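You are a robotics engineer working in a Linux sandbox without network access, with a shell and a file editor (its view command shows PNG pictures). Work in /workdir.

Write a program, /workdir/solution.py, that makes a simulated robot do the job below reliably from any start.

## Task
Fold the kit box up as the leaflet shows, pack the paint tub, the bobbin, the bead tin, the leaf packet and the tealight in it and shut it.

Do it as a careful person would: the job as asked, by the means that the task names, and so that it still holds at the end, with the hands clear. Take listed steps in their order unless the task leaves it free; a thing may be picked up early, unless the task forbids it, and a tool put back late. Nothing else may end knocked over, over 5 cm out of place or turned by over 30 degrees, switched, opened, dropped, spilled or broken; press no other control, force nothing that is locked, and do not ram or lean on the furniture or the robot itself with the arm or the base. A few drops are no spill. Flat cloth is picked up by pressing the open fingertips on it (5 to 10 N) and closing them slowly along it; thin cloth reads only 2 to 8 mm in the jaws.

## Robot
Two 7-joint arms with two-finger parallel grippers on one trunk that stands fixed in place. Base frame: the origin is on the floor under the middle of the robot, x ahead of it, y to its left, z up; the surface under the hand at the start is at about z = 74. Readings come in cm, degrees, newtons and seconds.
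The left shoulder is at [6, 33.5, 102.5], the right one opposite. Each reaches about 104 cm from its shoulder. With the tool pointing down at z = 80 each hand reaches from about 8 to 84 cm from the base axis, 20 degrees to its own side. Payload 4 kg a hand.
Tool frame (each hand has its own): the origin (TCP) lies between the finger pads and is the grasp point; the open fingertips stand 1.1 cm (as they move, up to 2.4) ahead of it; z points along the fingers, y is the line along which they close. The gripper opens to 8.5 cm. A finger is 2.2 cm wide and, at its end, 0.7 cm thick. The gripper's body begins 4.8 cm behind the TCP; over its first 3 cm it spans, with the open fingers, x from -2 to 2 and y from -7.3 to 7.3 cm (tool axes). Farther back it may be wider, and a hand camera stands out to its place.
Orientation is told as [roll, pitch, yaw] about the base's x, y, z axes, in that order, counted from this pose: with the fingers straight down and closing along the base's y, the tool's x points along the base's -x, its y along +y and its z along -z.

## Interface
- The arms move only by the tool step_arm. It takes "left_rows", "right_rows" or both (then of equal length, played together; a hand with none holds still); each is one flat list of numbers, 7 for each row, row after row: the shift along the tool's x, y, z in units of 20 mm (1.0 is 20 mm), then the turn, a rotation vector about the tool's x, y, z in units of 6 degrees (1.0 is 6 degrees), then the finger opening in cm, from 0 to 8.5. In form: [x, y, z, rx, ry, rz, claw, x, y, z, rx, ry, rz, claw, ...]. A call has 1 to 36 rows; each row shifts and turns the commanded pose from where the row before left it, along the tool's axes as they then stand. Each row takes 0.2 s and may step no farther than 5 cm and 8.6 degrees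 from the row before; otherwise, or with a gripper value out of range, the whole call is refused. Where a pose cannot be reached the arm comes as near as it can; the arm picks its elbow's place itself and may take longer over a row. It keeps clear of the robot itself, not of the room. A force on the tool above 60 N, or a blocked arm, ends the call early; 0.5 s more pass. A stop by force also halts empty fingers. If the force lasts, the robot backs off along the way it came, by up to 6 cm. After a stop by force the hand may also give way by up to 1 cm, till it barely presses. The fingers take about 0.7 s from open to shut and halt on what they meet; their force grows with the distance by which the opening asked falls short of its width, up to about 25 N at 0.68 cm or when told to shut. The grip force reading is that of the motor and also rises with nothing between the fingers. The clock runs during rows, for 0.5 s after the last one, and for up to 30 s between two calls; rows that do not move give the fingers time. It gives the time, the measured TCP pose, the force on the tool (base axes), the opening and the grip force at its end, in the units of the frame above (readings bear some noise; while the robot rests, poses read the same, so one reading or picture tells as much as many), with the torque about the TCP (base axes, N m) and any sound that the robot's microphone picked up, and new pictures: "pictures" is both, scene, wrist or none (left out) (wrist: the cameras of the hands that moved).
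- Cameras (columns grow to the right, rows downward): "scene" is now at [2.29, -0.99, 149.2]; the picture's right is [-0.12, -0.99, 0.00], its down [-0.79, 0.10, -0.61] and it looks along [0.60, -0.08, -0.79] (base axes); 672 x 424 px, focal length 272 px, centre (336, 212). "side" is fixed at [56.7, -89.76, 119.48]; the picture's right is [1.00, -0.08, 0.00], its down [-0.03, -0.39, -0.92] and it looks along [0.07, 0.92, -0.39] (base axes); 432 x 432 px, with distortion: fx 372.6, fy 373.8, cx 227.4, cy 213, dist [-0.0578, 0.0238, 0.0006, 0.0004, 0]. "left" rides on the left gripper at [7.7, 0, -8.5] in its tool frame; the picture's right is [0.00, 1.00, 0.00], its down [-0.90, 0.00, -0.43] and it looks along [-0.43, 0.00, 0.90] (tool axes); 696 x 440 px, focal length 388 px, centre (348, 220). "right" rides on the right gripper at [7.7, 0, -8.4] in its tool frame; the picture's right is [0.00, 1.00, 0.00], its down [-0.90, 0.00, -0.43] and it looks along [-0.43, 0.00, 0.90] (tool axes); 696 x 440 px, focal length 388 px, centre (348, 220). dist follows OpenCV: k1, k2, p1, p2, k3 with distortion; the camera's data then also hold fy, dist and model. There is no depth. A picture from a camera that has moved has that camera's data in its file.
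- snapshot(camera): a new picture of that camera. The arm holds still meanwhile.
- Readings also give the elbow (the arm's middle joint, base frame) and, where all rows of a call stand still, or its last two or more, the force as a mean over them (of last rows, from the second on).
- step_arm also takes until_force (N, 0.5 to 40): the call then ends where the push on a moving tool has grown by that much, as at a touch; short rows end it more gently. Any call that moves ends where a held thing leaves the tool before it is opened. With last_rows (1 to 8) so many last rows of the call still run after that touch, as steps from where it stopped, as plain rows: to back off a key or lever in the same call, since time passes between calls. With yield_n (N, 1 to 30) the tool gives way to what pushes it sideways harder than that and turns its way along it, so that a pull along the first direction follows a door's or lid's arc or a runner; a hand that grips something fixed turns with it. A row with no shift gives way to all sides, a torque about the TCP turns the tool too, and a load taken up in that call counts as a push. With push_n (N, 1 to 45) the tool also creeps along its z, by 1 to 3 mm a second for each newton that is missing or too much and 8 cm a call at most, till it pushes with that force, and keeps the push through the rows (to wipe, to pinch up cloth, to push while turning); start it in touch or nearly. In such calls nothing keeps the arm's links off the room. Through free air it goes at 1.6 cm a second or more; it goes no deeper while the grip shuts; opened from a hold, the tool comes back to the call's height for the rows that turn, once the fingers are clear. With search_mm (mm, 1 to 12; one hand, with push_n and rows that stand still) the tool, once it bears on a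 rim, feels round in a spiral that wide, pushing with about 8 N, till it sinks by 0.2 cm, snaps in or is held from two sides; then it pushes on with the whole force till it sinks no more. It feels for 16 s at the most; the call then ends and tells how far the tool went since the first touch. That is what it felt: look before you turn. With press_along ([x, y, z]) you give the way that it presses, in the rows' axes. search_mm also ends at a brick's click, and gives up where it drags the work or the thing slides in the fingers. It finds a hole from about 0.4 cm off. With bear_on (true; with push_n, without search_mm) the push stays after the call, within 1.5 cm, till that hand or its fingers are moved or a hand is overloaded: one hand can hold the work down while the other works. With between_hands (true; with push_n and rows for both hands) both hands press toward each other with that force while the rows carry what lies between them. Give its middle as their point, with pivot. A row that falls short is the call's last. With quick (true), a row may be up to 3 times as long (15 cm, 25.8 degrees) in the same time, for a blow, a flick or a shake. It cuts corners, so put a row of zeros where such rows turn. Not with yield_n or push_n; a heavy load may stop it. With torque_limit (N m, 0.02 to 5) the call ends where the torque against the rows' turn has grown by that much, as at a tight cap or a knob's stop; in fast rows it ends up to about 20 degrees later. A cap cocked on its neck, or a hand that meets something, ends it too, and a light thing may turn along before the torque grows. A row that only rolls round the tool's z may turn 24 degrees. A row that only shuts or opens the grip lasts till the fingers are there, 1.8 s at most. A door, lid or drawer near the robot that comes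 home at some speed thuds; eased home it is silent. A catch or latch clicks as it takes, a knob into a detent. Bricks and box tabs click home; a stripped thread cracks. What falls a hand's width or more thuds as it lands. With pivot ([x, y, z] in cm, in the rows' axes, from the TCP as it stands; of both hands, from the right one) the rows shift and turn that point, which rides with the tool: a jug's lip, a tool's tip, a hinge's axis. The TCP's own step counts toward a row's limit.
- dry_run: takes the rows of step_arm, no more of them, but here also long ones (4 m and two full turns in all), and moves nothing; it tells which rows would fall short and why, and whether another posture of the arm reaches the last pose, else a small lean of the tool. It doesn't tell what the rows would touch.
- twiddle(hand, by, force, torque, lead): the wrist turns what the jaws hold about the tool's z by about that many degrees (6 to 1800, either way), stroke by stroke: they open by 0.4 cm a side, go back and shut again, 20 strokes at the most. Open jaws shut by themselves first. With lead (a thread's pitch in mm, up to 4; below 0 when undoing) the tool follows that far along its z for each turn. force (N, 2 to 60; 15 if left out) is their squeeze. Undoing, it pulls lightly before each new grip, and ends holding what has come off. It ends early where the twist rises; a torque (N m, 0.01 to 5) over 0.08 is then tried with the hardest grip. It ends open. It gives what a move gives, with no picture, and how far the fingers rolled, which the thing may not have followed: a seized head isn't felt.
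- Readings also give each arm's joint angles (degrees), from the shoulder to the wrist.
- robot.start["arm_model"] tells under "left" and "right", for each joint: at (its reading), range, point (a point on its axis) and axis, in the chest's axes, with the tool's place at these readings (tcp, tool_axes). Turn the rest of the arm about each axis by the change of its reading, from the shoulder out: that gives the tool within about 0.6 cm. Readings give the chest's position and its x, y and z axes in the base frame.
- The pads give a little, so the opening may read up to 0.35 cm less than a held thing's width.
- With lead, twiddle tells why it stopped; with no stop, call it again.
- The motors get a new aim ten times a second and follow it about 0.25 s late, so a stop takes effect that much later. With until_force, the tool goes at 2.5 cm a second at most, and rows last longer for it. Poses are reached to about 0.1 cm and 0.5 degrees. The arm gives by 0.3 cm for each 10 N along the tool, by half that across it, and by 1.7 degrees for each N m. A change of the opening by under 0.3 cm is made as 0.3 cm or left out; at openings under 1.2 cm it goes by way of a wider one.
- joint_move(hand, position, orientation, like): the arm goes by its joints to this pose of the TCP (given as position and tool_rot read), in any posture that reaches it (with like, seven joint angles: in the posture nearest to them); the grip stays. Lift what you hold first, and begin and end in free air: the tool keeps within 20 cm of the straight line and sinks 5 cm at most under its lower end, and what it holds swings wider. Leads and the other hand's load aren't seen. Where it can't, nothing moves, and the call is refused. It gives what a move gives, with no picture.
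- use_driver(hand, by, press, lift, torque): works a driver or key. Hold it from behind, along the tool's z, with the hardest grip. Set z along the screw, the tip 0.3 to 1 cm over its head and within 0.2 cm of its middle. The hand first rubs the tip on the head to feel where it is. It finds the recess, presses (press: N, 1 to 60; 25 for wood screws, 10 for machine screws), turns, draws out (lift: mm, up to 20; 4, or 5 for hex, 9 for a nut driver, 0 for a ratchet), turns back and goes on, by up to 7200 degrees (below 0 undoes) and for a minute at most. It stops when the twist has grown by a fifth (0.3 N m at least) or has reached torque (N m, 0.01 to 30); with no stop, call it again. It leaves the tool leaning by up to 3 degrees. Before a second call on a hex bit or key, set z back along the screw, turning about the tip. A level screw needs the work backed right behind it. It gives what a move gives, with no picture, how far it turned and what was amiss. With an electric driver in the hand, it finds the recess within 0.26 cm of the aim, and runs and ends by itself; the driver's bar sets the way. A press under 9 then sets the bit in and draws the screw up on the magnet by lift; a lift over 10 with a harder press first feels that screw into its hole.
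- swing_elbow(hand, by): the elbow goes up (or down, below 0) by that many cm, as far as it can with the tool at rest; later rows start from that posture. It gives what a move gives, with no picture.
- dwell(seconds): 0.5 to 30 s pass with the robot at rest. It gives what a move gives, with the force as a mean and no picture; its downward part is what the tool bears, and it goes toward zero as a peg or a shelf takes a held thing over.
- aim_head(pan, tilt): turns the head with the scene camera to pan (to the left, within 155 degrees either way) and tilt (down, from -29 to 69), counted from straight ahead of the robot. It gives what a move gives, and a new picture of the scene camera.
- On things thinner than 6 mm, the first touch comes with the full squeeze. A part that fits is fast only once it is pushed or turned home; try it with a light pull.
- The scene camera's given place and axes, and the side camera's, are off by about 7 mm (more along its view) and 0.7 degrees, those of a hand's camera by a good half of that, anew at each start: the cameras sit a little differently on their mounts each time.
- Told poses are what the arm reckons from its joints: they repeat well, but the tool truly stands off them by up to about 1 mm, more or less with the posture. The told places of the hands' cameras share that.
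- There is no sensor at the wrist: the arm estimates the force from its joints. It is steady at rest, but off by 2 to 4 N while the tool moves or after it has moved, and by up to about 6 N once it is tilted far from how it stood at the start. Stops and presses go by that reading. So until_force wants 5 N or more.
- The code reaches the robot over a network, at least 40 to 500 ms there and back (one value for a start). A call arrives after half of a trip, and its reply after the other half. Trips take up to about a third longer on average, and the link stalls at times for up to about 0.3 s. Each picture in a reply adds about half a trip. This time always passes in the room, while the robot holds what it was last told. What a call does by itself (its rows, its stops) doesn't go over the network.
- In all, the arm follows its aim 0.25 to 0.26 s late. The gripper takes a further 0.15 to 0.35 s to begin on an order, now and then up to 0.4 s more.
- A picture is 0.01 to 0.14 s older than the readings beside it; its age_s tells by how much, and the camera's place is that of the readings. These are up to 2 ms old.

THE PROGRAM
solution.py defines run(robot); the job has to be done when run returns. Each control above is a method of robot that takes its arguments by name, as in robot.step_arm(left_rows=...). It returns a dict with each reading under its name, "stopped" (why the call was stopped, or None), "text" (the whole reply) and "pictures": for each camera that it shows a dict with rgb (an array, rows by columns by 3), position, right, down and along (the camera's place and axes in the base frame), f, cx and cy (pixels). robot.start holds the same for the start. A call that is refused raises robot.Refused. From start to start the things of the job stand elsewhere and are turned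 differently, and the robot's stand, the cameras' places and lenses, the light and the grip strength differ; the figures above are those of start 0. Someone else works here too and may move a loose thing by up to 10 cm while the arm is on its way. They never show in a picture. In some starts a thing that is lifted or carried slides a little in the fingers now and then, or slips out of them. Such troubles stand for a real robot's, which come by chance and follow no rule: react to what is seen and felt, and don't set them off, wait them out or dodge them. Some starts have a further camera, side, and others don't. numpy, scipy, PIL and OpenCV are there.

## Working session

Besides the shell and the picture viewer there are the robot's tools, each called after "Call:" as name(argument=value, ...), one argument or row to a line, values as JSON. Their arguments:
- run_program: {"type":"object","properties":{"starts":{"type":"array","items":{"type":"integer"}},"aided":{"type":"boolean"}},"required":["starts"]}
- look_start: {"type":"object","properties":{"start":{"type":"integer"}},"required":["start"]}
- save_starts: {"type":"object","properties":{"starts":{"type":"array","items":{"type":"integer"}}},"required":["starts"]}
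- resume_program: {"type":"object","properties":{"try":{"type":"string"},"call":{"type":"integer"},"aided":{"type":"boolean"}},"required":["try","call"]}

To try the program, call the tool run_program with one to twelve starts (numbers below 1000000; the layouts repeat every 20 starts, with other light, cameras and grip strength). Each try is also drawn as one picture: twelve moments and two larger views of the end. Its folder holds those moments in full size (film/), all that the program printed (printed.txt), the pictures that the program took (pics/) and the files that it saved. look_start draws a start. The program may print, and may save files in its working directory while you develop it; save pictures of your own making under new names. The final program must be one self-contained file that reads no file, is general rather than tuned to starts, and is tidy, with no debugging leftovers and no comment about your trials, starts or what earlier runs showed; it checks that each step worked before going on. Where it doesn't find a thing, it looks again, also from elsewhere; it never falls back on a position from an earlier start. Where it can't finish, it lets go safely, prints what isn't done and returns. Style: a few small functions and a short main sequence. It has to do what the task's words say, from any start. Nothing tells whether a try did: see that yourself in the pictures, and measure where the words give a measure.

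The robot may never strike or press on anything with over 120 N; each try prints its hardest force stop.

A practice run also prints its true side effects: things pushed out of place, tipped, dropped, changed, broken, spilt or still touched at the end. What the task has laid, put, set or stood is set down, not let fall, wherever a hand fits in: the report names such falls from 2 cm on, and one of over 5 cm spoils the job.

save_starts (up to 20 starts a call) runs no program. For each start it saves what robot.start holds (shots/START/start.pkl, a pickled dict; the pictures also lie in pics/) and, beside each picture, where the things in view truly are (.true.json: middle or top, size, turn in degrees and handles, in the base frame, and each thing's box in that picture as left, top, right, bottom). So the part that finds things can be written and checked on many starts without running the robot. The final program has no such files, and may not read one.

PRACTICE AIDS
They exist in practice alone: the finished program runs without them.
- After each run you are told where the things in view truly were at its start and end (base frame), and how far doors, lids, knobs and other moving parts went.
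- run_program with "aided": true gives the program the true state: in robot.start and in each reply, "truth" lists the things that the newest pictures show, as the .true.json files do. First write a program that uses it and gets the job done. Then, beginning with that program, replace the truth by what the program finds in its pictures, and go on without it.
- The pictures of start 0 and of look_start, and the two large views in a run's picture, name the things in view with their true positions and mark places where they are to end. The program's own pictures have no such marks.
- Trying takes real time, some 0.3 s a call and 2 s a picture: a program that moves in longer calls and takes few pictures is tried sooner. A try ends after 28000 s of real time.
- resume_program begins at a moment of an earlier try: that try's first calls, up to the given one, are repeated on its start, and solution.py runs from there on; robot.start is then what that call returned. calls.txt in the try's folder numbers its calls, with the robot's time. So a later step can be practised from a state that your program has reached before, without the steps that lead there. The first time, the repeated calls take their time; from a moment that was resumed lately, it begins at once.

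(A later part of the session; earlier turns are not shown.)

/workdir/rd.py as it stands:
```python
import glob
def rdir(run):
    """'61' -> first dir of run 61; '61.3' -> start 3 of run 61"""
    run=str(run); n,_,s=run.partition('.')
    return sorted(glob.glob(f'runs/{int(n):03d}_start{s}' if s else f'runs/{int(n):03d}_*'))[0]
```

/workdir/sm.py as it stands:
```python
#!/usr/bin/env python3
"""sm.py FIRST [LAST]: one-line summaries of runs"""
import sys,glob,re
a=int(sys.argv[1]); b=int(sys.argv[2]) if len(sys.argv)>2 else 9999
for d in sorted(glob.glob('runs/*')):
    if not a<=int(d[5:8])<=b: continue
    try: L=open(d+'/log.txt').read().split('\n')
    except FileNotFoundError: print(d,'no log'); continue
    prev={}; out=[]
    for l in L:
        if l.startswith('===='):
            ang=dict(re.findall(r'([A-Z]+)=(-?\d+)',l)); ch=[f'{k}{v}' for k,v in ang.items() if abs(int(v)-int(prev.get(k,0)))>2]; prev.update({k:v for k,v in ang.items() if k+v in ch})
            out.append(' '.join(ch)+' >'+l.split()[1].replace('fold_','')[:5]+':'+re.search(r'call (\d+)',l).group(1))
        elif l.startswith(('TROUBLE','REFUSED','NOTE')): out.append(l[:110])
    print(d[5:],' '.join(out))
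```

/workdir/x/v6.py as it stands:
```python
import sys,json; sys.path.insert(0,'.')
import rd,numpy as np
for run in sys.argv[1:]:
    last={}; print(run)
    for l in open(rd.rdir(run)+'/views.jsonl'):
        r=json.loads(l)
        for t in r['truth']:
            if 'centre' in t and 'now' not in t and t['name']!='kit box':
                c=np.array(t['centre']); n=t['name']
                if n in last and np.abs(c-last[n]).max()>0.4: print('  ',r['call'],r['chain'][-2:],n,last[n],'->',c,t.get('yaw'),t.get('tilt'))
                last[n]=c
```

Call:
run_program(
  starts=[41,44,45,49,50,53,56,59],
  aided=true,
)

```text
start 41: the program ran to its end; ended at 838 s after 401 calls; force stops 0; side effects: none; picture: runs/084_start41/film.png
truly, at the start (base frame, cm): kit box middle [52.5, -13.0, 74.1], turned -90.0 degrees; paint tub middle [61.0, 21.0, 76.4], turned -90.0 degrees; kit box inside top [52.7, -13.0, 74.3], turned -90.0 degrees; bobbin middle [61.0, 11.0, 76.1], turned -90.0 degrees; bead tin middle [53.5, 16.0, 76.0], turned -90.0 degrees; leaf packet middle [46.0, 21.0, 75.9], turned -90.0 degrees; tealight middle [46.0, 10.5, 76.4], turned -90.0 degrees; goods work board middle [53.5, 16.0, 74.4], turned -90.0 degrees; kit box front wall middle [42.9, -13.0, 74.1], turned to -0.0 degrees (shut 90.0, open 0.0); kit box back wall middle [62.2, -13.0, 74.1], turned to -0.0 degrees (shut 90.0, open 0.0); kit box right side middle [52.5, -25.1, 74.1], turned to 0.0 degrees (shut 90.0, open 0.0); kit box wall top middle [40.1, -13.0, 74.1], turned to -0.0 degrees (shut 90.0, open 0.0); kit box left side middle [52.5, -0.9, 74.1], turned to 0.0 degrees (shut 90.0, open 0.0); kit box right front ear middle [42.8, -25.1, 74.1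], turned to -0.0 degrees (shut 90.0, open 0.0); kit box right back ear middle [62.1, -25.1, 74.1], turned to 0.0 degrees (shut 90.0, open 0.0); kit box inner wall middle [37.4, -13.0, 74.1], turned to -0.0 degrees (shut 90.0, open 0.0)
truly, at the end (base frame, cm): kit box middle [45.6, -13.8, 74.1], turned -90.0 degrees; paint tub middle [44.2, -7.4, 75.8], turned -90.0 degrees; kit box inside top [45.7, -13.8, 74.3], turned -90.0 degrees; bobbin middle [48.7, -16.5, 75.5], turned -90.0 degrees; bead tin middle [48.3, -10.1, 75.4], turned -90.0 degrees; leaf packet middle [43.5, -13.8, 75.3], turned -1.0 degrees; tealight middle [44.8, -19.7, 75.8], turned -90.0 degrees; kit box left lid wing middle [46.0, -4.5, 77.1], turned to 88.2 degrees (shut 90.0, open 0.0); kit box left side middle [45.6, -4.1, 76.6], turned to 89.4 degrees (shut 90.0, open 0.0); kit box left front ear middle [38.7, -7.0, 76.6], turned to 89.6 degrees (shut 90.0, open 0.0); kit box wall top middle [38.7, -13.8, 79.1], turned to 88.3 degrees (shut 90.0, open 0.0); kit box lid middle [46.3, -13.8, 78.9], turned to 93.7 degrees (shut 90.0, open 0.0); kit box right side middle [45.6, -23.4, 76.6], turned to 89.4 degrees (shut 90.0, open 0.0); kit box right lid wing middle [46.0, -23.0, 77.1], turned to 88.3 degrees (shut 90.0, open 0.0); kit box left back ear middle [52.4, -6.9, 76.6], turned to 89.5 degrees (shut 90.0, open 0.0); kit box lid flap middle [39.5, -13.8, 76.8], turned to 84.6 degrees (shut 90.0, open 0.0)
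truly, parts that move: kit box front wall turns from 90 (shut) to 0 (open) degrees: -0 at the start, -0 to 90.8 on the way, 89.5 at the end; kit box back wall turns from 90 (shut) to 0 (open) degrees: -0 at the start, -0.2 to 90.9 on the way, 35.9 at the end; kit box right side turns from 90 (shut) to 0 (open) degrees: 0 at the start, 0 to 150.3 on the way, 89.4 at the end; kit box wall top turns from 90 (shut) to 0 (open) degrees: -0 at the start, -0 to 96.6 on the way, 88.3 at the end; kit box left side turns from 90 (shut) to 0 (open) degrees: 0 at the start, 0 to 147.9 on the way, 89.4 at the end; kit box right front ear turns from 90 (shut) to 0 (open) degrees: -0 at the start, -42 to 163.4 on the way, 89.6 at the end; kit box right back ear turns from 90 (shut) to 0 (open) degrees: 0 at the start, -41.9 to 163.2 on the way, 87.7 at the end; kit box inner wall turns from 90 (shut) to 0 (open) degrees: -0 at the start, -0.5 to 108.1 on the way, 92.2 at the end

start 44: the program ran to its end; ended at 765 s after 395 calls; force stops 0; side effects: none; picture: runs/084_start44/film.png
truly, at the start (base frame, cm): kit box middle [47.5, -18.0, 74.1], turned -90.0 degrees; paint tub middle [59.0, 16.8, 76.4], turned -90.0 degrees; kit box inside top [47.7, -18.0, 74.3], turned -90.0 degrees; bobbin middle [59.0, 6.8, 76.1], turned -90.0 degrees; bead tin middle [51.5, 11.8, 76.0], turned -90.0 degrees; leaf packet middle [44.0, 16.8, 75.9], turned -90.0 degrees; tealight middle [44.0, 6.3, 76.4], turned -90.0 degrees; goods work board middle [51.5, 11.8, 74.4], turned -90.0 degrees; kit box back wall middle [57.2, -18.0, 74.1], turned to -0.0 degrees (shut 90.0, open 0.0); kit box left side middle [47.5, -5.9, 74.1], turned to 0.0 degrees (shut 90.0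, open 0.0); kit box left back ear middle [57.1, -5.9, 74.1], turned to 0.0 degrees (shut 90.0, open 0.0); kit box front wall middle [37.9, -18.0, 74.1], turned to -0.0 degrees (shut 90.0, open 0.0); kit box right side middle [47.5, -30.1, 74.1], turned to 0.0 degrees (shut 90.0, open 0.0); kit box right back ear middle [57.1, -30.1, 74.1], turned to 0.0 degrees (shut 90.0, open 0.0); kit box lid middle [66.3, -18.0, 74.1], turned to 0.0 degrees (shut 90.0, open 0.0); kit box wall top middle [35.1, -18.0, 74.1], turned to -0.0 degrees (shut 90.0, open 0.0)
truly, at the end (base frame, cm): kit box middle [45.3, -18.7, 74.1], turned -90.0 degrees; paint tub middle [44.0, -12.5, 75.8], turned -90.0 degrees; kit box inside top [45.5, -18.7, 74.3], turned -90.0 degrees; bobbin middle [48.5, -21.4, 75.5], turned -90.0 degrees; bead tin middle [48.3, -15.0, 75.4], turned -90.0 degrees; leaf packet middle [43.2, -18.7, 75.3], turned -1.0 degrees; tealight middle [44.6, -24.8, 75.8], turned -90.0 degrees; kit box left lid wing middle [45.8, -9.4, 77.1], turned to 88.2 degrees (shut 90.0, open 0.0); kit box left side middle [45.3, -9.0, 76.6], turned to 89.4 degrees (shut 90.0, open 0.0); kit box left front ear middle [38.5, -11.9, 76.6], turned to 89.6 degrees (shut 90.0, open 0.0); kit box wall top middle [38.4, -18.6, 79.1], turned to 86.4 degrees (shut 90.0, open 0.0); kit box lid middle [46.0, -18.7, 78.9], turned to 93.4 degrees (shut 90.0, open 0.0); kit box right lid wing middle [45.7, -27.9, 77.1], turned to 88.4 degrees (shut 90.0, open 0.0); kit box right side middle [45.2, -28.3, 76.6], turned to 89.4 degrees (shut 90.0, open 0.0); kit box left back ear middle [52.2, -11.8, 76.6], turned to 89.5 degrees (shut 90.0, open 0.0); kit box lid flap middle [39.2, -18.6, 76.8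], turned to 85.6 degrees (shut 90.0, open 0.0)
truly, parts that move: kit box back wall turns from 90 (shut) to 0 (open) degrees: -0 at the start, -0 to 90.7 on the way, 35.4 at the end; kit box left side turns from 90 (shut) to 0 (open) degrees: 0 at the start, 0 to 148 on the way, 89.4 at the end; kit box left back ear turns from 90 (shut) to 0 (open) degrees: 0 at the start, -32.2 to 162.6 on the way, 89.5 at the end; kit box front wall turns from 90 (shut) to 0 (open) degrees: -0 at the start, -0 to 91 on the way, 89.4 at the end; kit box right side turns from 90 (shut) to 0 (open) degrees: 0 at the start, 0 to 150.4 on the way, 89.4 at the end; kit box right back ear turns from 90 (shut) to 0 (open) degrees: 0 at the start, -42.1 to 162.8 on the way, 86.7 at the end; kit box lid turns from 90 (shut) to 0 (open) degrees: 0 at the start, -0.4 to 93.5 on the way, 93.4 at the end; kit box wall top turns from 90 (shut) to 0 (open) degrees: -0 at the start, -0 to 97.7 on the way, 86.4 at the end

start 45: the program ran to its end; ended at 759 s after 392 calls; force stops 0; side effects: none; picture: runs/084_start45/film.png
truly, at the start (base frame, cm): kit box middle [57.5, -13.0, 74.1], turned -90.0 degrees; paint tub middle [69.4, 21.3, 76.4], turned -91.0 degrees; kit box inside top [57.7, -13.0, 74.3], turned -90.0 degrees; bobbin middle [69.2, 11.3, 76.1], turned -91.0 degrees; bead tin middle [61.8, 16.4, 76.0], turned -91.0 degrees; leaf packet middle [54.4, 21.6, 75.9], turned -91.0 degrees; tealight middle [54.2, 11.1, 76.4], turned -91.0 degrees; kit box front wall middle [47.9, -13.0, 74.1], turned to -0.0 degrees (shut 90.0, open 0.0); kit box wall top middle [45.1, -13.0, 74.1], turned to -0.0 degrees (shut 90.0, open 0.0); kit box inner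 wall middle [42.4, -13.0, 74.1], turned to -0.0 degrees (shut 90.0, open 0.0); kit box right front ear middle [47.8, -25.1, 74.1], turned to -0.0 degrees (shut 90.0, open 0.0); kit box right side middle [57.5, -25.1, 74.1], turned to 0.0 degrees (shut 90.0, open 0.0); kit box left front ear middle [47.8, -0.9, 74.1], turned to -0.0 degrees (shut 90.0, open 0.0); kit box left side middle [57.5, -0.9, 74.1], turned to 0.0 degrees (shut 90.0, open 0.0); kit box back wall middle [67.2, -13.0, 74.1], turned to -0.0 degrees (shut 90.0, open 0.0); kit box right back ear middle [67.1, -25.1, 74.1], turned to 0.0 degrees (shut 90.0, open 0.0)
truly, at the end (base frame, cm): kit box middle [45.4, -13.6, 74.1], turned -90.0 degrees; paint tub middle [44.2, -7.2, 75.8], turned -91.0 degrees; kit box inside top [45.6, -13.6, 74.3], turned -90.0 degrees; bobbin middle [48.7, -16.3, 75.5], turned -91.0 degrees; bead tin middle [48.4, -9.9, 75.4], turned -91.0 degrees; leaf packet middle [43.6, -13.6, 75.3], turned -180.0 degrees; tealight middle [44.7, -19.6, 75.8], turned -91.0 degrees; kit box left lid wing middle [45.8, -4.3, 77.1], turned to 88.5 degrees (shut 90.0, open 0.0); kit box left side middle [45.4, -3.9, 76.6], turned to 89.4 degrees (shut 90.0, open 0.0); kit box left front ear middle [38.6, -6.9, 76.6], turned to 89.6 degrees (shut 90.0, open 0.0); kit box wall top middle [38.6, -13.6, 79.1], turned to 86.0 degrees (shut 90.0, open 0.0); kit box lid middle [46.1, -13.6, 78.9], turned to 93.5 degrees (shut 90.0, open 0.0); kit box right lid wing middle [45.9, -22.9, 77.1], turned to 88.2 degrees (shut 90.0, open 0.0); kit box right side middle [45.5, -23.3, 76.6], turned to 89.4 degrees (shut 90.0, open 0.0); kit box left back ear middle [52.2, -6.6, 76.6], turned to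 89.5 degrees (shut 90.0, open 0.0); kit box lid flap middle [39.4, -13.6, 76.8], turned to 85.2 degrees (shut 90.0, open 0.0)
truly, parts that move: kit box front wall turns from 90 (shut) to 0 (open) degrees: -0 at the start, -0 to 91.1 on the way, 89.5 at the end; kit box wall top turns from 90 (shut) to 0 (open) degrees: -0 at the start, -0 to 97.1 on the way, 86 at the end; kit box inner wall turns from 90 (shut) to 0 (open) degrees: -0 at the start, -0 to 108.3 on the way, 94.1 at the end; kit box right front ear turns from 90 (shut) to 0 (open) degrees: -0 at the start, -38.6 to 162.2 on the way, 89.6 at the end; kit box right side turns from 90 (shut) to 0 (open) degrees: 0 at the start, 0 to 149.5 on the way, 89.4 at the end; kit box left front ear turns from 90 (shut) to 0 (open) degrees: -0 at the start, -29.6 to 160.8 on the way, 89.6 at the end; kit box left side turns from 90 (shut) to 0 (open) degrees: 0 at the start, 0 to 147.3 on the way, 89.4 at the end; kit box back wall turns from 90 (shut) to 0 (open) degrees: -0 at the start, -0.4 to 90.6 on the way, 36.4 at the end

start 49: the program ran to its end; ended at 795 s after 405 calls; force stops 0; side effects: none; picture: runs/084_start49/film.png
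truly, at the start (base frame, cm): kit box middle [52.5, -18.0, 74.1], turned -90.0 degrees; paint tub middle [61.0, 16.0, 76.4], turned -90.0 degrees; kit box inside top [52.7, -18.0, 74.3], turned -90.0 degrees; bobbin middle [61.0, 6.0, 76.1], turned -90.0 degrees; bead tin middle [53.5, 11.0, 76.0], turned -90.0 degrees; leaf packet middle [46.0, 16.0, 75.9], turned -90.0 degrees; tealight middle [46.0, 5.5, 76.4], turned -90.0 degrees; goods work board middle [53.5, 11.0, 74.4], turned -90.0 degrees; kit box front wall middle [42.9, -18.0, 74.1], turned to -0.0 degrees (shut 90.0, open 0.0); kit box wall top middle [40.1, -18.0, 74.1], turned to -0.0 degrees (shut 90.0, open 0.0); kit box inner wall middle [37.4, -18.0, 74.1], turned to -0.0 degrees (shut 90.0, open 0.0); kit box left front ear middle [42.8, -5.9, 74.1], turned to -0.0 degrees (shut 90.0, open 0.0); kit box left side middle [52.5, -5.9, 74.1], turned to 0.0 degrees (shut 90.0, open 0.0); kit box right front ear middle [42.8, -30.1, 74.1], turned to -0.0 degrees (shut 90.0, open 0.0); kit box right side middle [52.5, -30.1, 74.1], turned to 0.0 degrees (shut 90.0, open 0.0); kit box back wall middle [62.2, -18.0, 74.1], turned to -0.0 degrees (shut 90.0, open 0.0)
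truly, at the end (base frame, cm): kit box middle [45.6, -18.4, 74.1], turned -90.0 degrees; paint tub middle [44.1, -12.2, 75.8], turned -90.0 degrees; kit box inside top [45.7, -18.4, 74.3], turned -90.0 degrees; bobbin middle [48.7, -21.0, 75.5], turned -90.0 degrees; bead tin middle [48.5, -14.6, 75.4], turned -90.0 degrees; leaf packet middle [43.6, -18.4, 75.3], turned 0.0 degrees; tealight middle [44.9, -24.4, 75.8], turned -90.0 degrees; kit box left lid wing middle [46.0, -9.1, 77.1], turned to 87.8 degrees (shut 90.0, open 0.0); kit box left side middle [45.6, -8.7, 76.6], turned to 89.3 degrees (shut 90.0, open 0.0); kit box left front ear middle [38.7, -11.6, 76.6], turned to 89.6 degrees (shut 90.0, open 0.0); kit box wall top middle [38.7, -18.4, 79.1], turned to 87.4 degrees (shut 90.0, open 0.0); kit box lid middle [46.3, -18.4, 79.0], turned to 93.0 degrees (shut 90.0, open 0.0); kit box right lid wing middle [46.0, -27.6, 77.1], turned to 88.6 degrees (shut 90.0, open 0.0); kit box right side middle [45.6, -28.1, 76.6], turned to 89.3 degrees (shut 90.0, open 0.0); kit box left back ear middle [52.4, -11.5, 76.6], turned to 89.5 degrees (shut 90.0, open 0.0); kit box lid flap middle [39.5, -18.4, 76.9], turned to 85.7 degrees (shut 90.0, open 0.0)
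truly, parts that move: kit box front wall turns from 90 (shut) to 0 (open) degrees: -0 at the start, -0 to 90.9 on the way, 89.4 at the end; kit box wall top turns from 90 (shut) to 0 (open) degrees: -0 at the start, -0 to 97.8 on the way, 87.4 at the end; kit box inner wall turns from 90 (shut) to 0 (open) degrees: -0 at the start, -0.6 to 107.4 on the way, 92.6 at the end; kit box left front ear turns from 90 (shut) to 0 (open) degrees: -0 at the start, -28.2 to 161.2 on the way, 89.6 at the end; kit box left side turns from 90 (shut) to 0 (open) degrees: 0 at the start, 0 to 147 on the way, 89.3 at the end; kit box right front ear turns from 90 (shut) to 0 (open) degrees: -0 at the start, -44 to 164 on the way, 89.6 at the end; kit box right side turns from 90 (shut) to 0 (open) degrees: 0 at the start, 0 to 150.8 on the way, 89.3 at the end; kit box back wall turns from 90 (shut) to 0 (open) degrees: -0 at the start, -0.1 to 90.9 on the way, 36.7 at the end

start 50: the program ran to its end; ended at 786 s after 395 calls; force stops 0; side effects: none; picture: runs/084_start50/film.png
truly, at the start (base frame, cm): kit box middle [52.5, -28.0, 74.1], turned -90.0 degrees; paint tub middle [61.6, 6.5, 76.4], turned -90.0 degrees; kit box inside top [52.7, -28.0, 74.3], turned -90.0 degrees; bobbin middle [61.7, -3.5, 76.1], turned -90.0 degrees; bead tin middle [54.1, 1.4, 76.0], turned -90.0 degrees; leaf packet middle [46.6, 6.4, 75.9], turned -90.0 degrees; tealight middle [46.7, -4.1, 76.4], turned -90.0 degrees; goods work board middle [54.1, 1.4, 74.4], turned -90.0 degrees; kit box front wall middle [42.9, -28.0, 74.1], turned to -0.0 degrees (shut 90.0, open 0.0); kit box wall top middle [40.1, -28.0, 74.1], turned to -0.0 degrees (shut 90.0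, open 0.0); kit box left side middle [52.5, -15.9, 74.1], turned to 0.0 degrees (shut 90.0, open 0.0); kit box left front ear middle [42.8, -15.9, 74.1], turned to -0.0 degrees (shut 90.0, open 0.0); kit box inner wall middle [37.4, -28.0, 74.1], turned to -0.0 degrees (shut 90.0, open 0.0); kit box back wall middle [62.2, -28.0, 74.1], turned to -0.0 degrees (shut 90.0, open 0.0); kit box right side middle [52.5, -40.1, 74.1], turned to 0.0 degrees (shut 90.0, open 0.0); kit box right front ear middle [42.8, -40.1, 74.1], turned to -0.0 degrees (shut 90.0, open 0.0)
truly, at the end (base frame, cm): kit box middle [45.6, -28.6, 74.1], turned -90.0 degrees; paint tub middle [44.2, -22.4, 75.8], turned -90.0 degrees; kit box inside top [45.7, -28.6, 74.3], turned -90.0 degrees; bobbin middle [48.6, -31.3, 75.5], turned -90.0 degrees; bead tin middle [48.2, -25.0, 75.4], turned -90.0 degrees; leaf packet middle [43.5, -28.6, 75.3], turned 0.0 degrees; tealight middle [44.9, -34.5, 75.8], turned -90.0 degrees; kit box left lid wing middle [46.0, -19.4, 77.1], turned to 88.3 degrees (shut 90.0, open 0.0); kit box left side middle [45.5, -19.0, 76.6], turned to 89.3 degrees (shut 90.0, open 0.0); kit box left front ear middle [38.7, -21.9, 76.6], turned to 89.6 degrees (shut 90.0, open 0.0); kit box wall top middle [38.7, -28.7, 79.1], turned to 86.4 degrees (shut 90.0, open 0.0); kit box lid middle [46.3, -28.6, 79.0], turned to 93.2 degrees (shut 90.0, open 0.0); kit box right lid wing middle [46.1, -37.9, 77.1], turned to 88.5 degrees (shut 90.0, open 0.0); kit box right side middle [45.6, -38.3, 76.6], turned to 89.3 degrees (shut 90.0, open 0.0); kit box left back ear middle [52.4, -21.7, 76.6], turned to 89.5 degrees (shut 90.0, open 0.0); kit box lid flap middle [39.5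, -28.7, 76.9], turned to 85.1 degrees (shut 90.0, open 0.0)
truly, parts that move: kit box front wall turns from 90 (shut) to 0 (open) degrees: -0 at the start, -0 to 91 on the way, 89.5 at the end; kit box wall top turns from 90 (shut) to 0 (open) degrees: -0 at the start, -0 to 97.6 on the way, 86.4 at the end; kit box left side turns from 90 (shut) to 0 (open) degrees: 0 at the start, 0 to 146.8 on the way, 89.3 at the end; kit box left front ear turns from 90 (shut) to 0 (open) degrees: -0 at the start, -27.9 to 161.1 on the way, 89.6 at the end; kit box inner wall turns from 90 (shut) to 0 (open) degrees: -0 at the start, -0 to 107.9 on the way, 94 at the end; kit box back wall turns from 90 (shut) to 0 (open) degrees: -0 at the start, -0.1 to 90.6 on the way, 36.9 at the end; kit box right side turns from 90 (shut) to 0 (open) degrees: 0 at the start, 0 to 151.4 on the way, 89.3 at the end; kit box right front ear turns from 90 (shut) to 0 (open) degrees: -0 at the start, -45.6 to 164.8 on the way, 89.6 at the end

start 53: the program ran to its end; ended at 789 s after 398 calls; force stops 0; side effects: none; picture: runs/084_start53/film.png
truly, at the start (base frame, cm): kit box middle [52.5, -23.0, 74.1], turned -90.0 degrees; paint tub middle [59.5, 11.5, 76.4], turned -88.0 degrees; kit box inside top [52.7, -23.0, 74.3], turned -90.0 degrees; bobbin middle [59.8, 1.5, 76.1], turned -88.0 degrees; bead tin middle [52.2, 6.3, 76.0], turned -88.0 degrees; leaf packet middle [44.5, 11.1, 75.9], turned -88.0 degrees; tealight middle [44.8, 0.6, 76.4], turned -88.0 degrees; kit box right side middle [52.5, -35.1, 74.1], turned to 0.0 degrees (shut 90.0, open 0.0); kit box right back ear middle [62.1, -35.1, 74.1], turned to 0.0 degrees (shut 90.0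, open 0.0); kit box back wall middle [62.2, -23.0, 74.1], turned to -0.0 degrees (shut 90.0, open 0.0); kit box right front ear middle [42.8, -35.1, 74.1], turned to -0.0 degrees (shut 90.0, open 0.0); kit box front wall middle [42.9, -23.0, 74.1], turned to -0.0 degrees (shut 90.0, open 0.0); kit box right lid wing middle [71.6, -34.0, 74.1], turned to 0.0 degrees (shut 90.0, open 0.0); kit box wall top middle [40.1, -23.0, 74.1], turned to -0.0 degrees (shut 90.0, open 0.0); kit box lid middle [71.3, -23.0, 74.1], turned to 0.0 degrees (shut 90.0, open 0.0); kit box inner wall middle [37.4, -23.0, 74.1], turned to -0.0 degrees (shut 90.0, open 0.0)
truly, at the end (base frame, cm): kit box middle [45.6, -23.6, 74.1], turned -90.0 degrees; paint tub middle [44.3, -17.2, 75.8], turned -88.0 degrees; kit box inside top [45.8, -23.6, 74.3], turned -90.0 degrees; bobbin middle [48.8, -26.2, 75.5], turned -88.0 degrees; bead tin middle [48.5, -19.8, 75.4], turned -88.0 degrees; leaf packet middle [43.6, -23.5, 75.3], turned -1.0 degrees; tealight middle [45.0, -29.4, 75.8], turned -88.0 degrees; kit box left lid wing middle [46.0, -14.3, 77.2], turned to 87.7 degrees (shut 90.0, open 0.0); kit box left side middle [45.5, -13.9, 76.6], turned to 89.2 degrees (shut 90.0, open 0.0); kit box left front ear middle [38.7, -16.9, 76.6], turned to 89.6 degrees (shut 90.0, open 0.0); kit box wall top middle [38.8, -23.6, 79.1], turned to 86.4 degrees (shut 90.0, open 0.0); kit box lid middle [46.3, -23.6, 79.0], turned to 92.7 degrees (shut 90.0, open 0.0); kit box right lid wing middle [46.1, -32.8, 77.2], turned to 88.5 degrees (shut 90.0, open 0.0); kit box right side middle [45.7, -33.2, 76.6], turned to 89.2 degrees (shut 90.0, open 0.0); kit box left back ear middle [52.4, -16.6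, 76.6], turned to 89.5 degrees (shut 90.0, open 0.0); kit box lid flap middle [39.6, -23.6, 77.0], turned to 85.8 degrees (shut 90.0, open 0.0)
truly, parts that move: kit box right side turns from 90 (shut) to 0 (open) degrees: 0 at the start, 0 to 149.2 on the way, 89.2 at the end; kit box right back ear turns from 90 (shut) to 0 (open) degrees: 0 at the start, -37.8 to 162.8 on the way, 88 at the end; kit box back wall turns from 90 (shut) to 0 (open) degrees: -0 at the start, -0 to 90.9 on the way, 36.2 at the end; kit box right front ear turns from 90 (shut) to 0 (open) degrees: -0 at the start, -37.9 to 162.3 on the way, 89.6 at the end; kit box front wall turns from 90 (shut) to 0 (open) degrees: -0 at the start, -0 to 91 on the way, 89.5 at the end; kit box right lid wing turns from 90 (shut) to 0 (open) degrees: 0 at the start, 0 to 156 on the way, 88.5 at the end; kit box wall top turns from 90 (shut) to 0 (open) degrees: -0 at the start, -0 to 97.5 on the way, 86.4 at the end; kit box lid turns from 90 (shut) to 0 (open) degrees: 0 at the start, -0.4 to 92.7 on the way, 92.7 at the end

start 56: the program ran to its end; ended at 846 s after 400 calls; force stops 0; side effects: none; picture: runs/084_start56/film.png
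truly, at the start (base frame, cm): kit box middle [47.5, -18.0, 74.1], turned -90.0 degrees; paint tub middle [56.0, 16.0, 76.4], turned -90.0 degrees; kit box inside top [47.7, -18.0, 74.3], turned -90.0 degrees; bobbin middle [56.0, 6.0, 76.1], turned -90.0 degrees; bead tin middle [48.5, 11.0, 76.0], turned -90.0 degrees; leaf packet middle [41.0, 16.0, 75.9], turned -90.0 degrees; tealight middle [41.0, 5.5, 76.4], turned -90.0 degrees; kit box front wall middle [37.9, -18.0, 74.1], turned to -0.0 degrees (shut 90.0, open 0.0); kit box wall top middle [35.1, -18.0, 74.1], turned to -0.0 degrees (shut 90.0, open 0.0); kit box left side middle [47.5, -5.9, 74.1], turned to 0.0 degrees (shut 90.0, open 0.0); kit box left front ear middle [37.8, -5.9, 74.1], turned to -0.0 degrees (shut 90.0, open 0.0); kit box inner wall middle [32.4, -18.0, 74.1], turned to -0.0 degrees (shut 90.0, open 0.0); kit box back wall middle [57.2, -18.0, 74.1], turned to -0.0 degrees (shut 90.0, open 0.0); goods work board middle [48.5, 11.0, 74.4], turned -90.0 degrees; kit box right side middle [47.5, -30.1, 74.1], turned to 0.0 degrees (shut 90.0, open 0.0); kit box right front ear middle [37.8, -30.1, 74.1], turned to -0.0 degrees (shut 90.0, open 0.0)
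truly, at the end (base frame, cm): kit box middle [45.7, -18.6, 74.1], turned -90.0 degrees; paint tub middle [44.5, -12.1, 75.8], turned -90.0 degrees; kit box inside top [45.8, -18.6, 74.3], turned -90.0 degrees; bobbin middle [49.1, -21.2, 75.5], turned -90.0 degrees; bead tin middle [48.7, -14.8, 75.4], turned -90.0 degrees; leaf packet middle [43.8, -18.4, 75.3], turned -1.0 degrees; tealight middle [44.9, -24.5, 75.8], turned -90.0 degrees; kit box left lid wing middle [46.1, -9.3, 77.2], turned to 88.3 degrees (shut 90.0, open 0.0); kit box left side middle [45.7, -8.9, 76.6], turned to 89.2 degrees (shut 90.0, open 0.0); kit box left front ear middle [38.9, -11.8, 76.6], turned to 89.6 degrees (shut 90.0, open 0.0); kit box wall top middle [38.8, -18.5, 79.1], turned to 87.7 degrees (shut 90.0, open 0.0); kit box lid middle [46.4, -18.6, 79.0], turned to 92.7 degrees (shut 90.0, open 0.0); kit box right lid wing middle [46.1, -27.8, 77.2], turned to 89.0 degrees (shut 90.0, open 0.0); kit box right side middle [45.6, -28.2, 76.6], turned to 89.2 degrees (shut 90.0, open 0.0); kit box left back ear middle [52.5, -11.6, 76.6], turned to 89.4 degrees (shut 90.0, open 0.0); kit box lid flap middle [39.6, -18.5, 77.0], turned to 85.6 degrees (shut 90.0, open 0.0)
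truly, parts that move: kit box front wall turns from 90 (shut) to 0 (open) degrees: -0 at the start, -0 to 91 on the way, 89.5 at the end; kit box wall top turns from 90 (shut) to 0 (open) degrees: -0 at the start, -0 to 98.1 on the way, 87.7 at the end; kit box left side turns from 90 (shut) to 0 (open) degrees: 0 at the start, 0 to 146.5 on the way, 89.2 at the end; kit box left front ear turns from 90 (shut) to 0 (open) degrees: -0 at the start, -27.9 to 162.2 on the way, 89.6 at the end; kit box inner wall turns from 90 (shut) to 0 (open) degrees: -0 at the start, -0 to 109.8 on the way, 92.8 at the end; kit box back wall turns from 90 (shut) to 0 (open) degrees: -0 at the start, -0.1 to 90.9 on the way, 36.5 at the end; kit box right side turns from 90 (shut) to 0 (open) degrees: 0 at the start, 0 to 153.1 on the way, 89.2 at the end; kit box right front ear turns from 90 (shut) to 0 (open) degrees: -0 at the start, -53.6 to 164.3 on the way, 89.6 at the end

start 59: the program ran to its end; ended at 834 s after 413 calls; force stops 0; side effects: none; picture: runs/084_start59/film.png
truly, at the start (base frame, cm): kit box middle [47.5, -23.0, 74.1], turned -90.0 degrees; paint tub middle [56.0, 11.0, 76.4], turned -90.0 degrees; kit box inside top [47.7, -23.0, 74.3], turned -90.0 degrees; bobbin middle [56.0, 1.0, 76.1], turned -90.0 degrees; bead tin middle [48.5, 6.0, 76.0], turned -90.0 degrees; leaf packet middle [41.0, 11.0, 75.9], turned -90.0 degrees; tealight middle [41.0, 0.5, 76.4], turned -90.0 degrees; kit box right side middle [47.5, -35.1, 74.1], turned to 0.0 degrees (shut 90.0, open 0.0); kit box right back ear middle [57.1, -35.1, 74.1], turned to 0.0 degrees (shut 90.0, open 0.0); kit box back wall middle [57.2, -23.0, 74.1],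 turned to -0.0 degrees (shut 90.0, open 0.0); kit box right front ear middle [37.8, -35.1, 74.1], turned to -0.0 degrees (shut 90.0, open 0.0); kit box right lid wing middle [66.6, -34.0, 74.1], turned to 0.0 degrees (shut 90.0, open 0.0); kit box lid middle [66.3, -23.0, 74.1], turned to 0.0 degrees (shut 90.0, open 0.0); kit box front wall middle [37.9, -23.0, 74.1], turned to -0.0 degrees (shut 90.0, open 0.0); kit box wall top middle [35.1, -23.0, 74.1], turned to -0.0 degrees (shut 90.0, open 0.0); kit box inner wall middle [32.4, -23.0, 74.1], turned to -0.0 degrees (shut 90.0, open 0.0)
truly, at the end (base frame, cm): kit box middle [45.6, -23.8, 74.1], turned -90.0 degrees; paint tub middle [44.2, -17.4, 75.8], turned -90.0 degrees; kit box inside top [45.7, -23.8, 74.3], turned -90.0 degrees; bobbin middle [48.7, -26.3, 76.3], turned 0.0 degrees; bead tin middle [48.5, -20.0, 75.4], turned -90.0 degrees; leaf packet middle [43.6, -23.6, 75.3], turned 0.0 degrees; tealight middle [44.8, -29.6, 75.8], turned -90.0 degrees; kit box left lid wing middle [46.0, -14.5, 77.1], turned to 87.8 degrees (shut 90.0, open 0.0); kit box left side middle [45.6, -14.1, 76.6], turned to 89.3 degrees (shut 90.0, open 0.0); kit box left front ear middle [38.7, -17.0, 76.6], turned to 89.6 degrees (shut 90.0, open 0.0); kit box wall top middle [38.7, -23.7, 79.1], turned to 88.4 degrees (shut 90.0, open 0.0); kit box lid middle [46.3, -23.8, 79.0], turned to 93.1 degrees (shut 90.0, open 0.0); kit box right lid wing middle [46.0, -33.0, 77.1], turned to 88.7 degrees (shut 90.0, open 0.0); kit box right side middle [45.5, -33.4, 76.6], turned to 89.3 degrees (shut 90.0, open 0.0); kit box left back ear middle [52.4, -16.8, 76.6], turned to 89.4 degrees (shut 90.0, open 0.0); kit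 box lid flap middle [39.5, -23.7, 76.9], turned to 85.2 degrees (shut 90.0, open 0.0)
truly, parts that move: kit box right side turns from 90 (shut) to 0 (open) degrees: 0 at the start, 0 to 151 on the way, 89.3 at the end; kit box right back ear turns from 90 (shut) to 0 (open) degrees: 0 at the start, -45.1 to 161.3 on the way, 87.9 at the end; kit box back wall turns from 90 (shut) to 0 (open) degrees: -0 at the start, -0 to 90.7 on the way, 36.1 at the end; kit box right front ear turns from 90 (shut) to 0 (open) degrees: -0 at the start, -45.2 to 163.2 on the way, 89.6 at the end; kit box right lid wing turns from 90 (shut) to 0 (open) degrees: 0 at the start, 0 to 157.1 on the way, 88.7 at the end; kit box lid turns from 90 (shut) to 0 (open) degrees: 0 at the start, -0.4 to 93.1 on the way, 93.1 at the end; kit box front wall turns from 90 (shut) to 0 (open) degrees: -0 at the start, -0 to 91.5 on the way, 89.5 at the end; kit box wall top turns from 90 (shut) to 0 (open) degrees: -0 at the start, -0 to 97.3 on the way, 88.4 at the end
```

```bash
cd /workdir && ./sm.py 84 | cut -c1-330; for s in 41 44 45 49 50 53 56 59; do echo == $s; grep -hE "left the tool|thud|STOP[0-9]*.*\[.*(carry|pick)" runs/084_start$s/log.txt | cut -c1-200 | head -4; cat runs/084_start$s/printed.txt; done; python3 x/v6.py 84.41 84.44 84.45 84.49 84.50 84.53 84.56 84.59 2>&1 | cut -c1-260 | head -50
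```

```text
084_start41  >surve:0  >sides:28 RS84 RFE-18 RBE-18 LS84 LFE-13 LBE-13 >ears:76 RFE88 RBE89 LFE89 LBE89 >front:122 RS89 LS88 WT83 IW96 FW89 >back:172 BW39 >lid_e:202 FL56 RW89 LW88 >set_t:268  >pack_:284  >shut_:368 WT88 IW92 LID94 FL85 >done:401
084_start44  >surve:0  >sides:28 RS84 RFE-18 RBE-18 LS83 LFE-13 LBE-13 >ears:76 RFE89 RBE88 LFE87 LBE89 >front:122 RS89 LS89 LFE90 FW89 WT83 IW96 >back:170 BW39 >lid_e:200 FL55 RW88 LW88 >set_t:266 BW36 >pack_:282  >shut_:362 WT86 IW93 LID93 FL86 >done:395
084_start45  >surve:0  >sides:28 RS83 RFE-16 RBE-16 LS83 LFE-12 LBE-12 >ears:76 RFE88 RBE88 LFE87 LBE89 >front:122 RS89 LS89 LFE90 FW90 WT82 IW97 >back:171 BW38 >lid_e:201 FL54 RW88 LW88 >set_t:267  >pack_:283  >shut_:359 WT86 IW94 LID93 FL86 >done:392
084_start49  >surve:0  >sides:28 RS84 RFE-19 RBE-19 LS83 LFE-11 LBE-11 >ears:76 RFE90 RBE88 LFE88 LBE91 >front:122 RS89 LS89 FW89 WT85 IW94 >back:170 BW39 >lid_e:200 FL55 RW89 LW88 >set_t:266  >pack_:282  >shut_:372 LID93 FL86 >done:405
084_start50  >surve:0  >sides:28 RS84 RFE-20 RBE-20 LS82 LFE-11 LBE-11 >ears:76 RFE92 RBE88 LFE89 LBE89 >front:122 RS88 LS89 FW90 WT81 IW98 >back:170 BW39 >lid_e:200 FL56 RW89 LW88 >set_t:266  >pack_:282  >shut_:362 WT86 IW94 LID93 FL86 >done:395
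084_start53  >surve:0  >sides:28 RS84 RFE-16 RBE-16 LS83 LFE-11 LBE-11 >ears:76 RFE89 RBE89 LFE89 LBE89 >front:122 RS89 LS89 FW90 WT81 IW98 >back:171 BW39 >lid_e:201 FL56 RW89 LW88 >set_t:267  >pack_:283  >shut_:365 WT86 IW94 LID93 FL86 >done:398
084_start56  >surve:0  >sides:28 RS86 RFE-25 RBE-25 LS83 LFE-11 LBE-11 >ears:76 RFE90 RBE88 LFE91 LBE89 >front:122 RS89 LS89 WT81 FW90 IW98 >back:179 BW39 >lid_e:209 FL56 RW90 LW89 >set_t:275  >pack_:291  >shut_:367 WT88 IW93 LID93 FL86 >done:400
084_start59  >surve:0  >sides:28 RS85 RFE-20 RBE-20 LS83 LFE-11 LBE-11 >ears:76 RFE89 RBE89 LFE88 LBE91 >front:122 RS89 LS89 WT83 IW96 FW89 >back:179 BW39 >lid_e:209 FL55 RW90 LW88 >set_t:275  >pack_:291  >shut_:380 WT88 IW92 LID93 FL85 >done:413
== 41
#389 815s [tuck_flap:993<shut_box:1014] R(-4.12,4.33,6.08) F(2,-1,1) g4.93 o(0,1,23) | WT=86 FL=95  stopped in row 3 (right hand): the held thing left the tool; 
== 44
#383 744s [tuck_flap:993<shut_box:1014] R(-4.18,4.48,6.17) F(2,-1,4) g4.95 f1.3 o(0,0,22) | WT=85 LID=81 FL=97  stopped in row 3 (right hand): the held thing left the tool; 
== 45
#154 319s [roll_inner_wall:642<fold_front:678] L(-6.10,4.66,1.01) F(-1,0,2) g2.52 f3.0 o(-1,-1,28) | LS=90 LFE=90 RFE=90 FW=89 WT=97 IW=61 box(-0.06,0.01) y0.5 stopped in row 19 (left hand): the held 
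#380 737s [tuck_flap:993<shut_box:1014] R(-4.15,4.49,6.21) F(1,-0,1) g4.95 f0.8 o(1,-0,22) | LID=80 FL=97  stopped in row 3 (right hand): the held thing left the tool; 
== 49
#393 774s [tuck_flap:993<shut_box:1014] R(-4.11,4.44,6.15) F(2,-2,2) g5.0 f0.4 o(-1,1,22) | WT=86 IW=94 FL=96  stopped in row 3 (right hand): the held thing left the tool; 
== 50
#383 765s [tuck_flap:993<shut_box:1014] R(-4.20,4.36,6.09) F(3,-1,1) g5.05 f0.4 o(-0,2,21) | WT=84 IW=95 FL=96  stopped in row 3 (right hand): the held thing left the tool; 
== 53
#154 329s [roll_inner_wall:642<fold_front:678] L(-5.81,4.40,1.49) e(0.3,-0.1,0.4) F(1,-1,2) g2.55 f2.8 o(0,-1,27) | LS=90 LFE=90 RFE=90 FW=90 WT=97 IW=58  stopped in row 19 (left hand): the held thing
#386 768s [tuck_flap:993<shut_box:1014] R(-4.15,4.49,6.07) F(2,-1,-0) g5.13 f1.4 o(0,4,22) | WT=84 LID=81 FL=96  stopped in row 3 (right hand): the held thing left the tool; 
== 56
#388 822s [tuck_flap:993<shut_box:1014] R(-4.15,4.45,6.06) F(2,-1,0) g4.96 f0.7 o(-1,0,22) | WT=86 LID=84 FL=94  stopped in row 3 (right hand): the held thing left the tool; 
== 59
#317 671s [carry:934<pack_goods:953] L(10.46,24.74,7.03) F(-1,-1,0) g3.6 |   stopped in row 3 (left hand): the held thing left the tool;  
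#401 812s [tuck_flap:993<shut_box:1014] R(-4.07,4.49,6.19) F(1,-1,2) g5.04 f1.0 o(-2,2,23) | WT=86 LID=84  stopped in row 3 (right hand): the held thing left the tool; 
84.41
   310 ['find_good:856', 'pack_goods:955'] paint tub [61.  21.  76.4] -> [44.2 -7.4 75.8] -90.0 0
   322 ['find_good:856', 'pack_goods:955'] bobbin [61.  11.  76.1] -> [ 48.7 -16.5  75.5] -90.0 0
   334 ['find_good:856', 'pack_goods:955'] bead tin [53.5 16.  76. ] -> [ 48.2 -10.   75.4] -90.0 0
   348 ['find_good:856', 'pack_goods:955'] leaf packet [46.  21.  75.9] -> [ 43.5 -13.7  75.3] -1.0 0
   362 ['find_good:856', 'pack_goods:955'] tealight [46.  10.5 76.4] -> [ 44.8 -19.6  75.8] -90.0 0
84.44
   308 ['find_good:856', 'pack_goods:955'] paint tub [59.  16.8 76.4] -> [ 43.9 -12.5  75.8] -90.0 0
   320 ['find_good:856', 'pack_goods:955'] bobbin [59.   6.8 76.1] -> [ 48.5 -21.3  75.5] -90.0 0
   332 ['find_good:856', 'pack_goods:955'] bead tin [51.5 11.8 76. ] -> [ 48.3 -15.   75.4] -90.0 0
   344 ['find_good:856', 'pack_goods:955'] leaf packet [44.  16.8 75.9] -> [ 43.2 -18.7  75.3] -1.0 0
   356 ['find_good:856', 'pack_goods:955'] tealight [44.   6.3 76.4] -> [ 44.6 -24.7  75.8] -90.0 0
84.45
   303 ['find_good:856', 'pack_goods:955'] paint tub [69.4 21.3 76.4] -> [44.2 -7.2 75.8] -91.0 0
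   315 ['find_good:856', 'pack_goods:955'] bobbin [69.2 11.3 76.1] -> [ 48.7 -16.3  75.5] -91.0 0
   327 ['find_good:856', 'pack_goods:955'] bead tin [61.8 16.4 76. ] -> [48.4 -9.9 75.4] -91.0 0
   339 ['find_good:856', 'pack_goods:955'] leaf packet [54.4 21.6 75.9] -> [ 43.6 -13.5  75.3] 180.0 0
   353 ['find_good:856', 'pack_goods:955'] tealight [54.2 11.1 76.4] -> [ 44.7 -19.6  75.8] -91.0 0
84.49
   298 ['pick:916', 'pack_goods:951'] paint tub [61.  16.  76.4] -> [58.7 18.1 76.4] -90.0 0
   314 ['find_good:856', 'pack_goods:955'] paint tub [58.7 18.1 76.4] -> [ 44.1 -12.1  75.8] -90.0 0
   326 ['find_good:856', 'pack_goods:955'] bobbin [61.   6.  76.1] -> [ 48.7 -21.   75.5] -90.0 0
   338 ['find_good:856', 'pack_goods:955'] bead tin [53.5 11.  76. ] -> [ 48.5 -14.6  75.4] -90.0 0
   352 ['find_good:856', 'pack_goods:955'] leaf packet [46.  16.  75.9] -> [ 43.6 -18.3  75.3] 0.0 0
   366 ['find_good:856', 'pack_goods:955'] tealight [46.   5.5 76.4] -> [ 44.8 -24.4  75.8] -90.0 0
84.50
   308 ['find_good:856', 'pack_goods:955'] paint tub [61.6  6.5 76.4] -> [ 44.2 -22.3  75.8] -90.0 0
   320 ['find_good:856', 'pack_goods:955'] bobbin [61.7 -3.5 76.1] -> [ 48.6 -31.3  75.5] -90.0 0
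   332 ['find_good:856', 'pack_goods:955'] bead tin [54.1  1.4 76. ] -> [ 48.2 -24.9  75.4] -90.0 0
   344 ['find_good:856', 'pack_goods:955'] leaf packet [46.6  6.4 75.9] -> [ 43.5 -28.5  75.3] 0.0 0
   356 ['find_good:856', 'pack_goods:955'] tealight [46.7 -4.1 76.4] -> [ 44.8 -34.4  75.8] -90.0 0
84.53
   309 ['find_good:856', 'pack_goods:955'] paint tub [59.5 11.5 76.4] -> [ 44.3 -17.2  75.8] -88.0 0
   321 ['find_good:856', 'pack_goods:955'] bobbin [59.8  1.5 76.1] -> [ 48.8 -26.2  75.5] -88.0 0
   333 ['find_good:856', 'pack_goods:955'] bead tin [52.2  6.3 76. ] -> [ 48.4 -19.8  75.4] -88.0 0
   347 ['find_good:856', 'pack_goods:955'] leaf packet [44.5 11.1 75.9] -> [ 43.6 -23.4  75.3] -1.0 0
   359 ['find_good:856', 'pack_goods:955'] tealight [44.8  0.6 76.4] -> [ 45.  -29.4  75.8] -88.0 0
84.56
   311 ['find_good:856', 'pack_goods:955'] paint tub [56.  16.  76.4] -> [ 44.5 -12.1  75.8] -90.0 0
   323 ['find_good:856', 'pack_goods:955'] bobbin [56.   6.  76.1] -> [ 49.  -21.2  75.5] -90.0 0
   335 ['find_good:856', 'pack_goods:955'] bead tin [48.5 11.  76. ] -> [ 48.6 -14.7  75.4] -90.0 0
   347 ['find_good:856', 'pack_goods:955'] leaf packet [41.  16.  75.9] -> [ 43.8 -18.4  75.3] -1.0 0
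   361 ['find_good:856', 'pack_goods:955'] tealight [41.   5.5 76.4] -> [ 44.9 -24.4  75.8] -90.0 0
84.59
   311 ['find_good:856', 'pack_goods:955'] paint tub [56.  11.  76.4] -> [ 44.2 -17.4  75.8] -90.0 0
   320 ['find_good:856', 'pack_goods:955'] bobbin [56.   1.  76.1] -> [53.2  1.1 76.9] -87.0 90
   332 ['find_good:856', 'pack_goods:955'] bobbin [53.2  1.1 76.9] -> [ 48.6 -26.3  76.3] 0.0 90
   344 ['find_good:856', 'pack_goods:955'] bead tin [48.5  6.  76. ] -> [ 48.5 -20.   75.4] -90.0 0
   358 ['find_good:856', 'pack_goods:955'] leaf packet [41.  11.  75.9] -> [ 43.6 -23.6  75.3] 0.0 0
   374 ['find_good:856', 'pack_goods:955'] tealight [41.   0.5 76.4] -> [ 44.8 -29.6  75.8] -90.0 0
```

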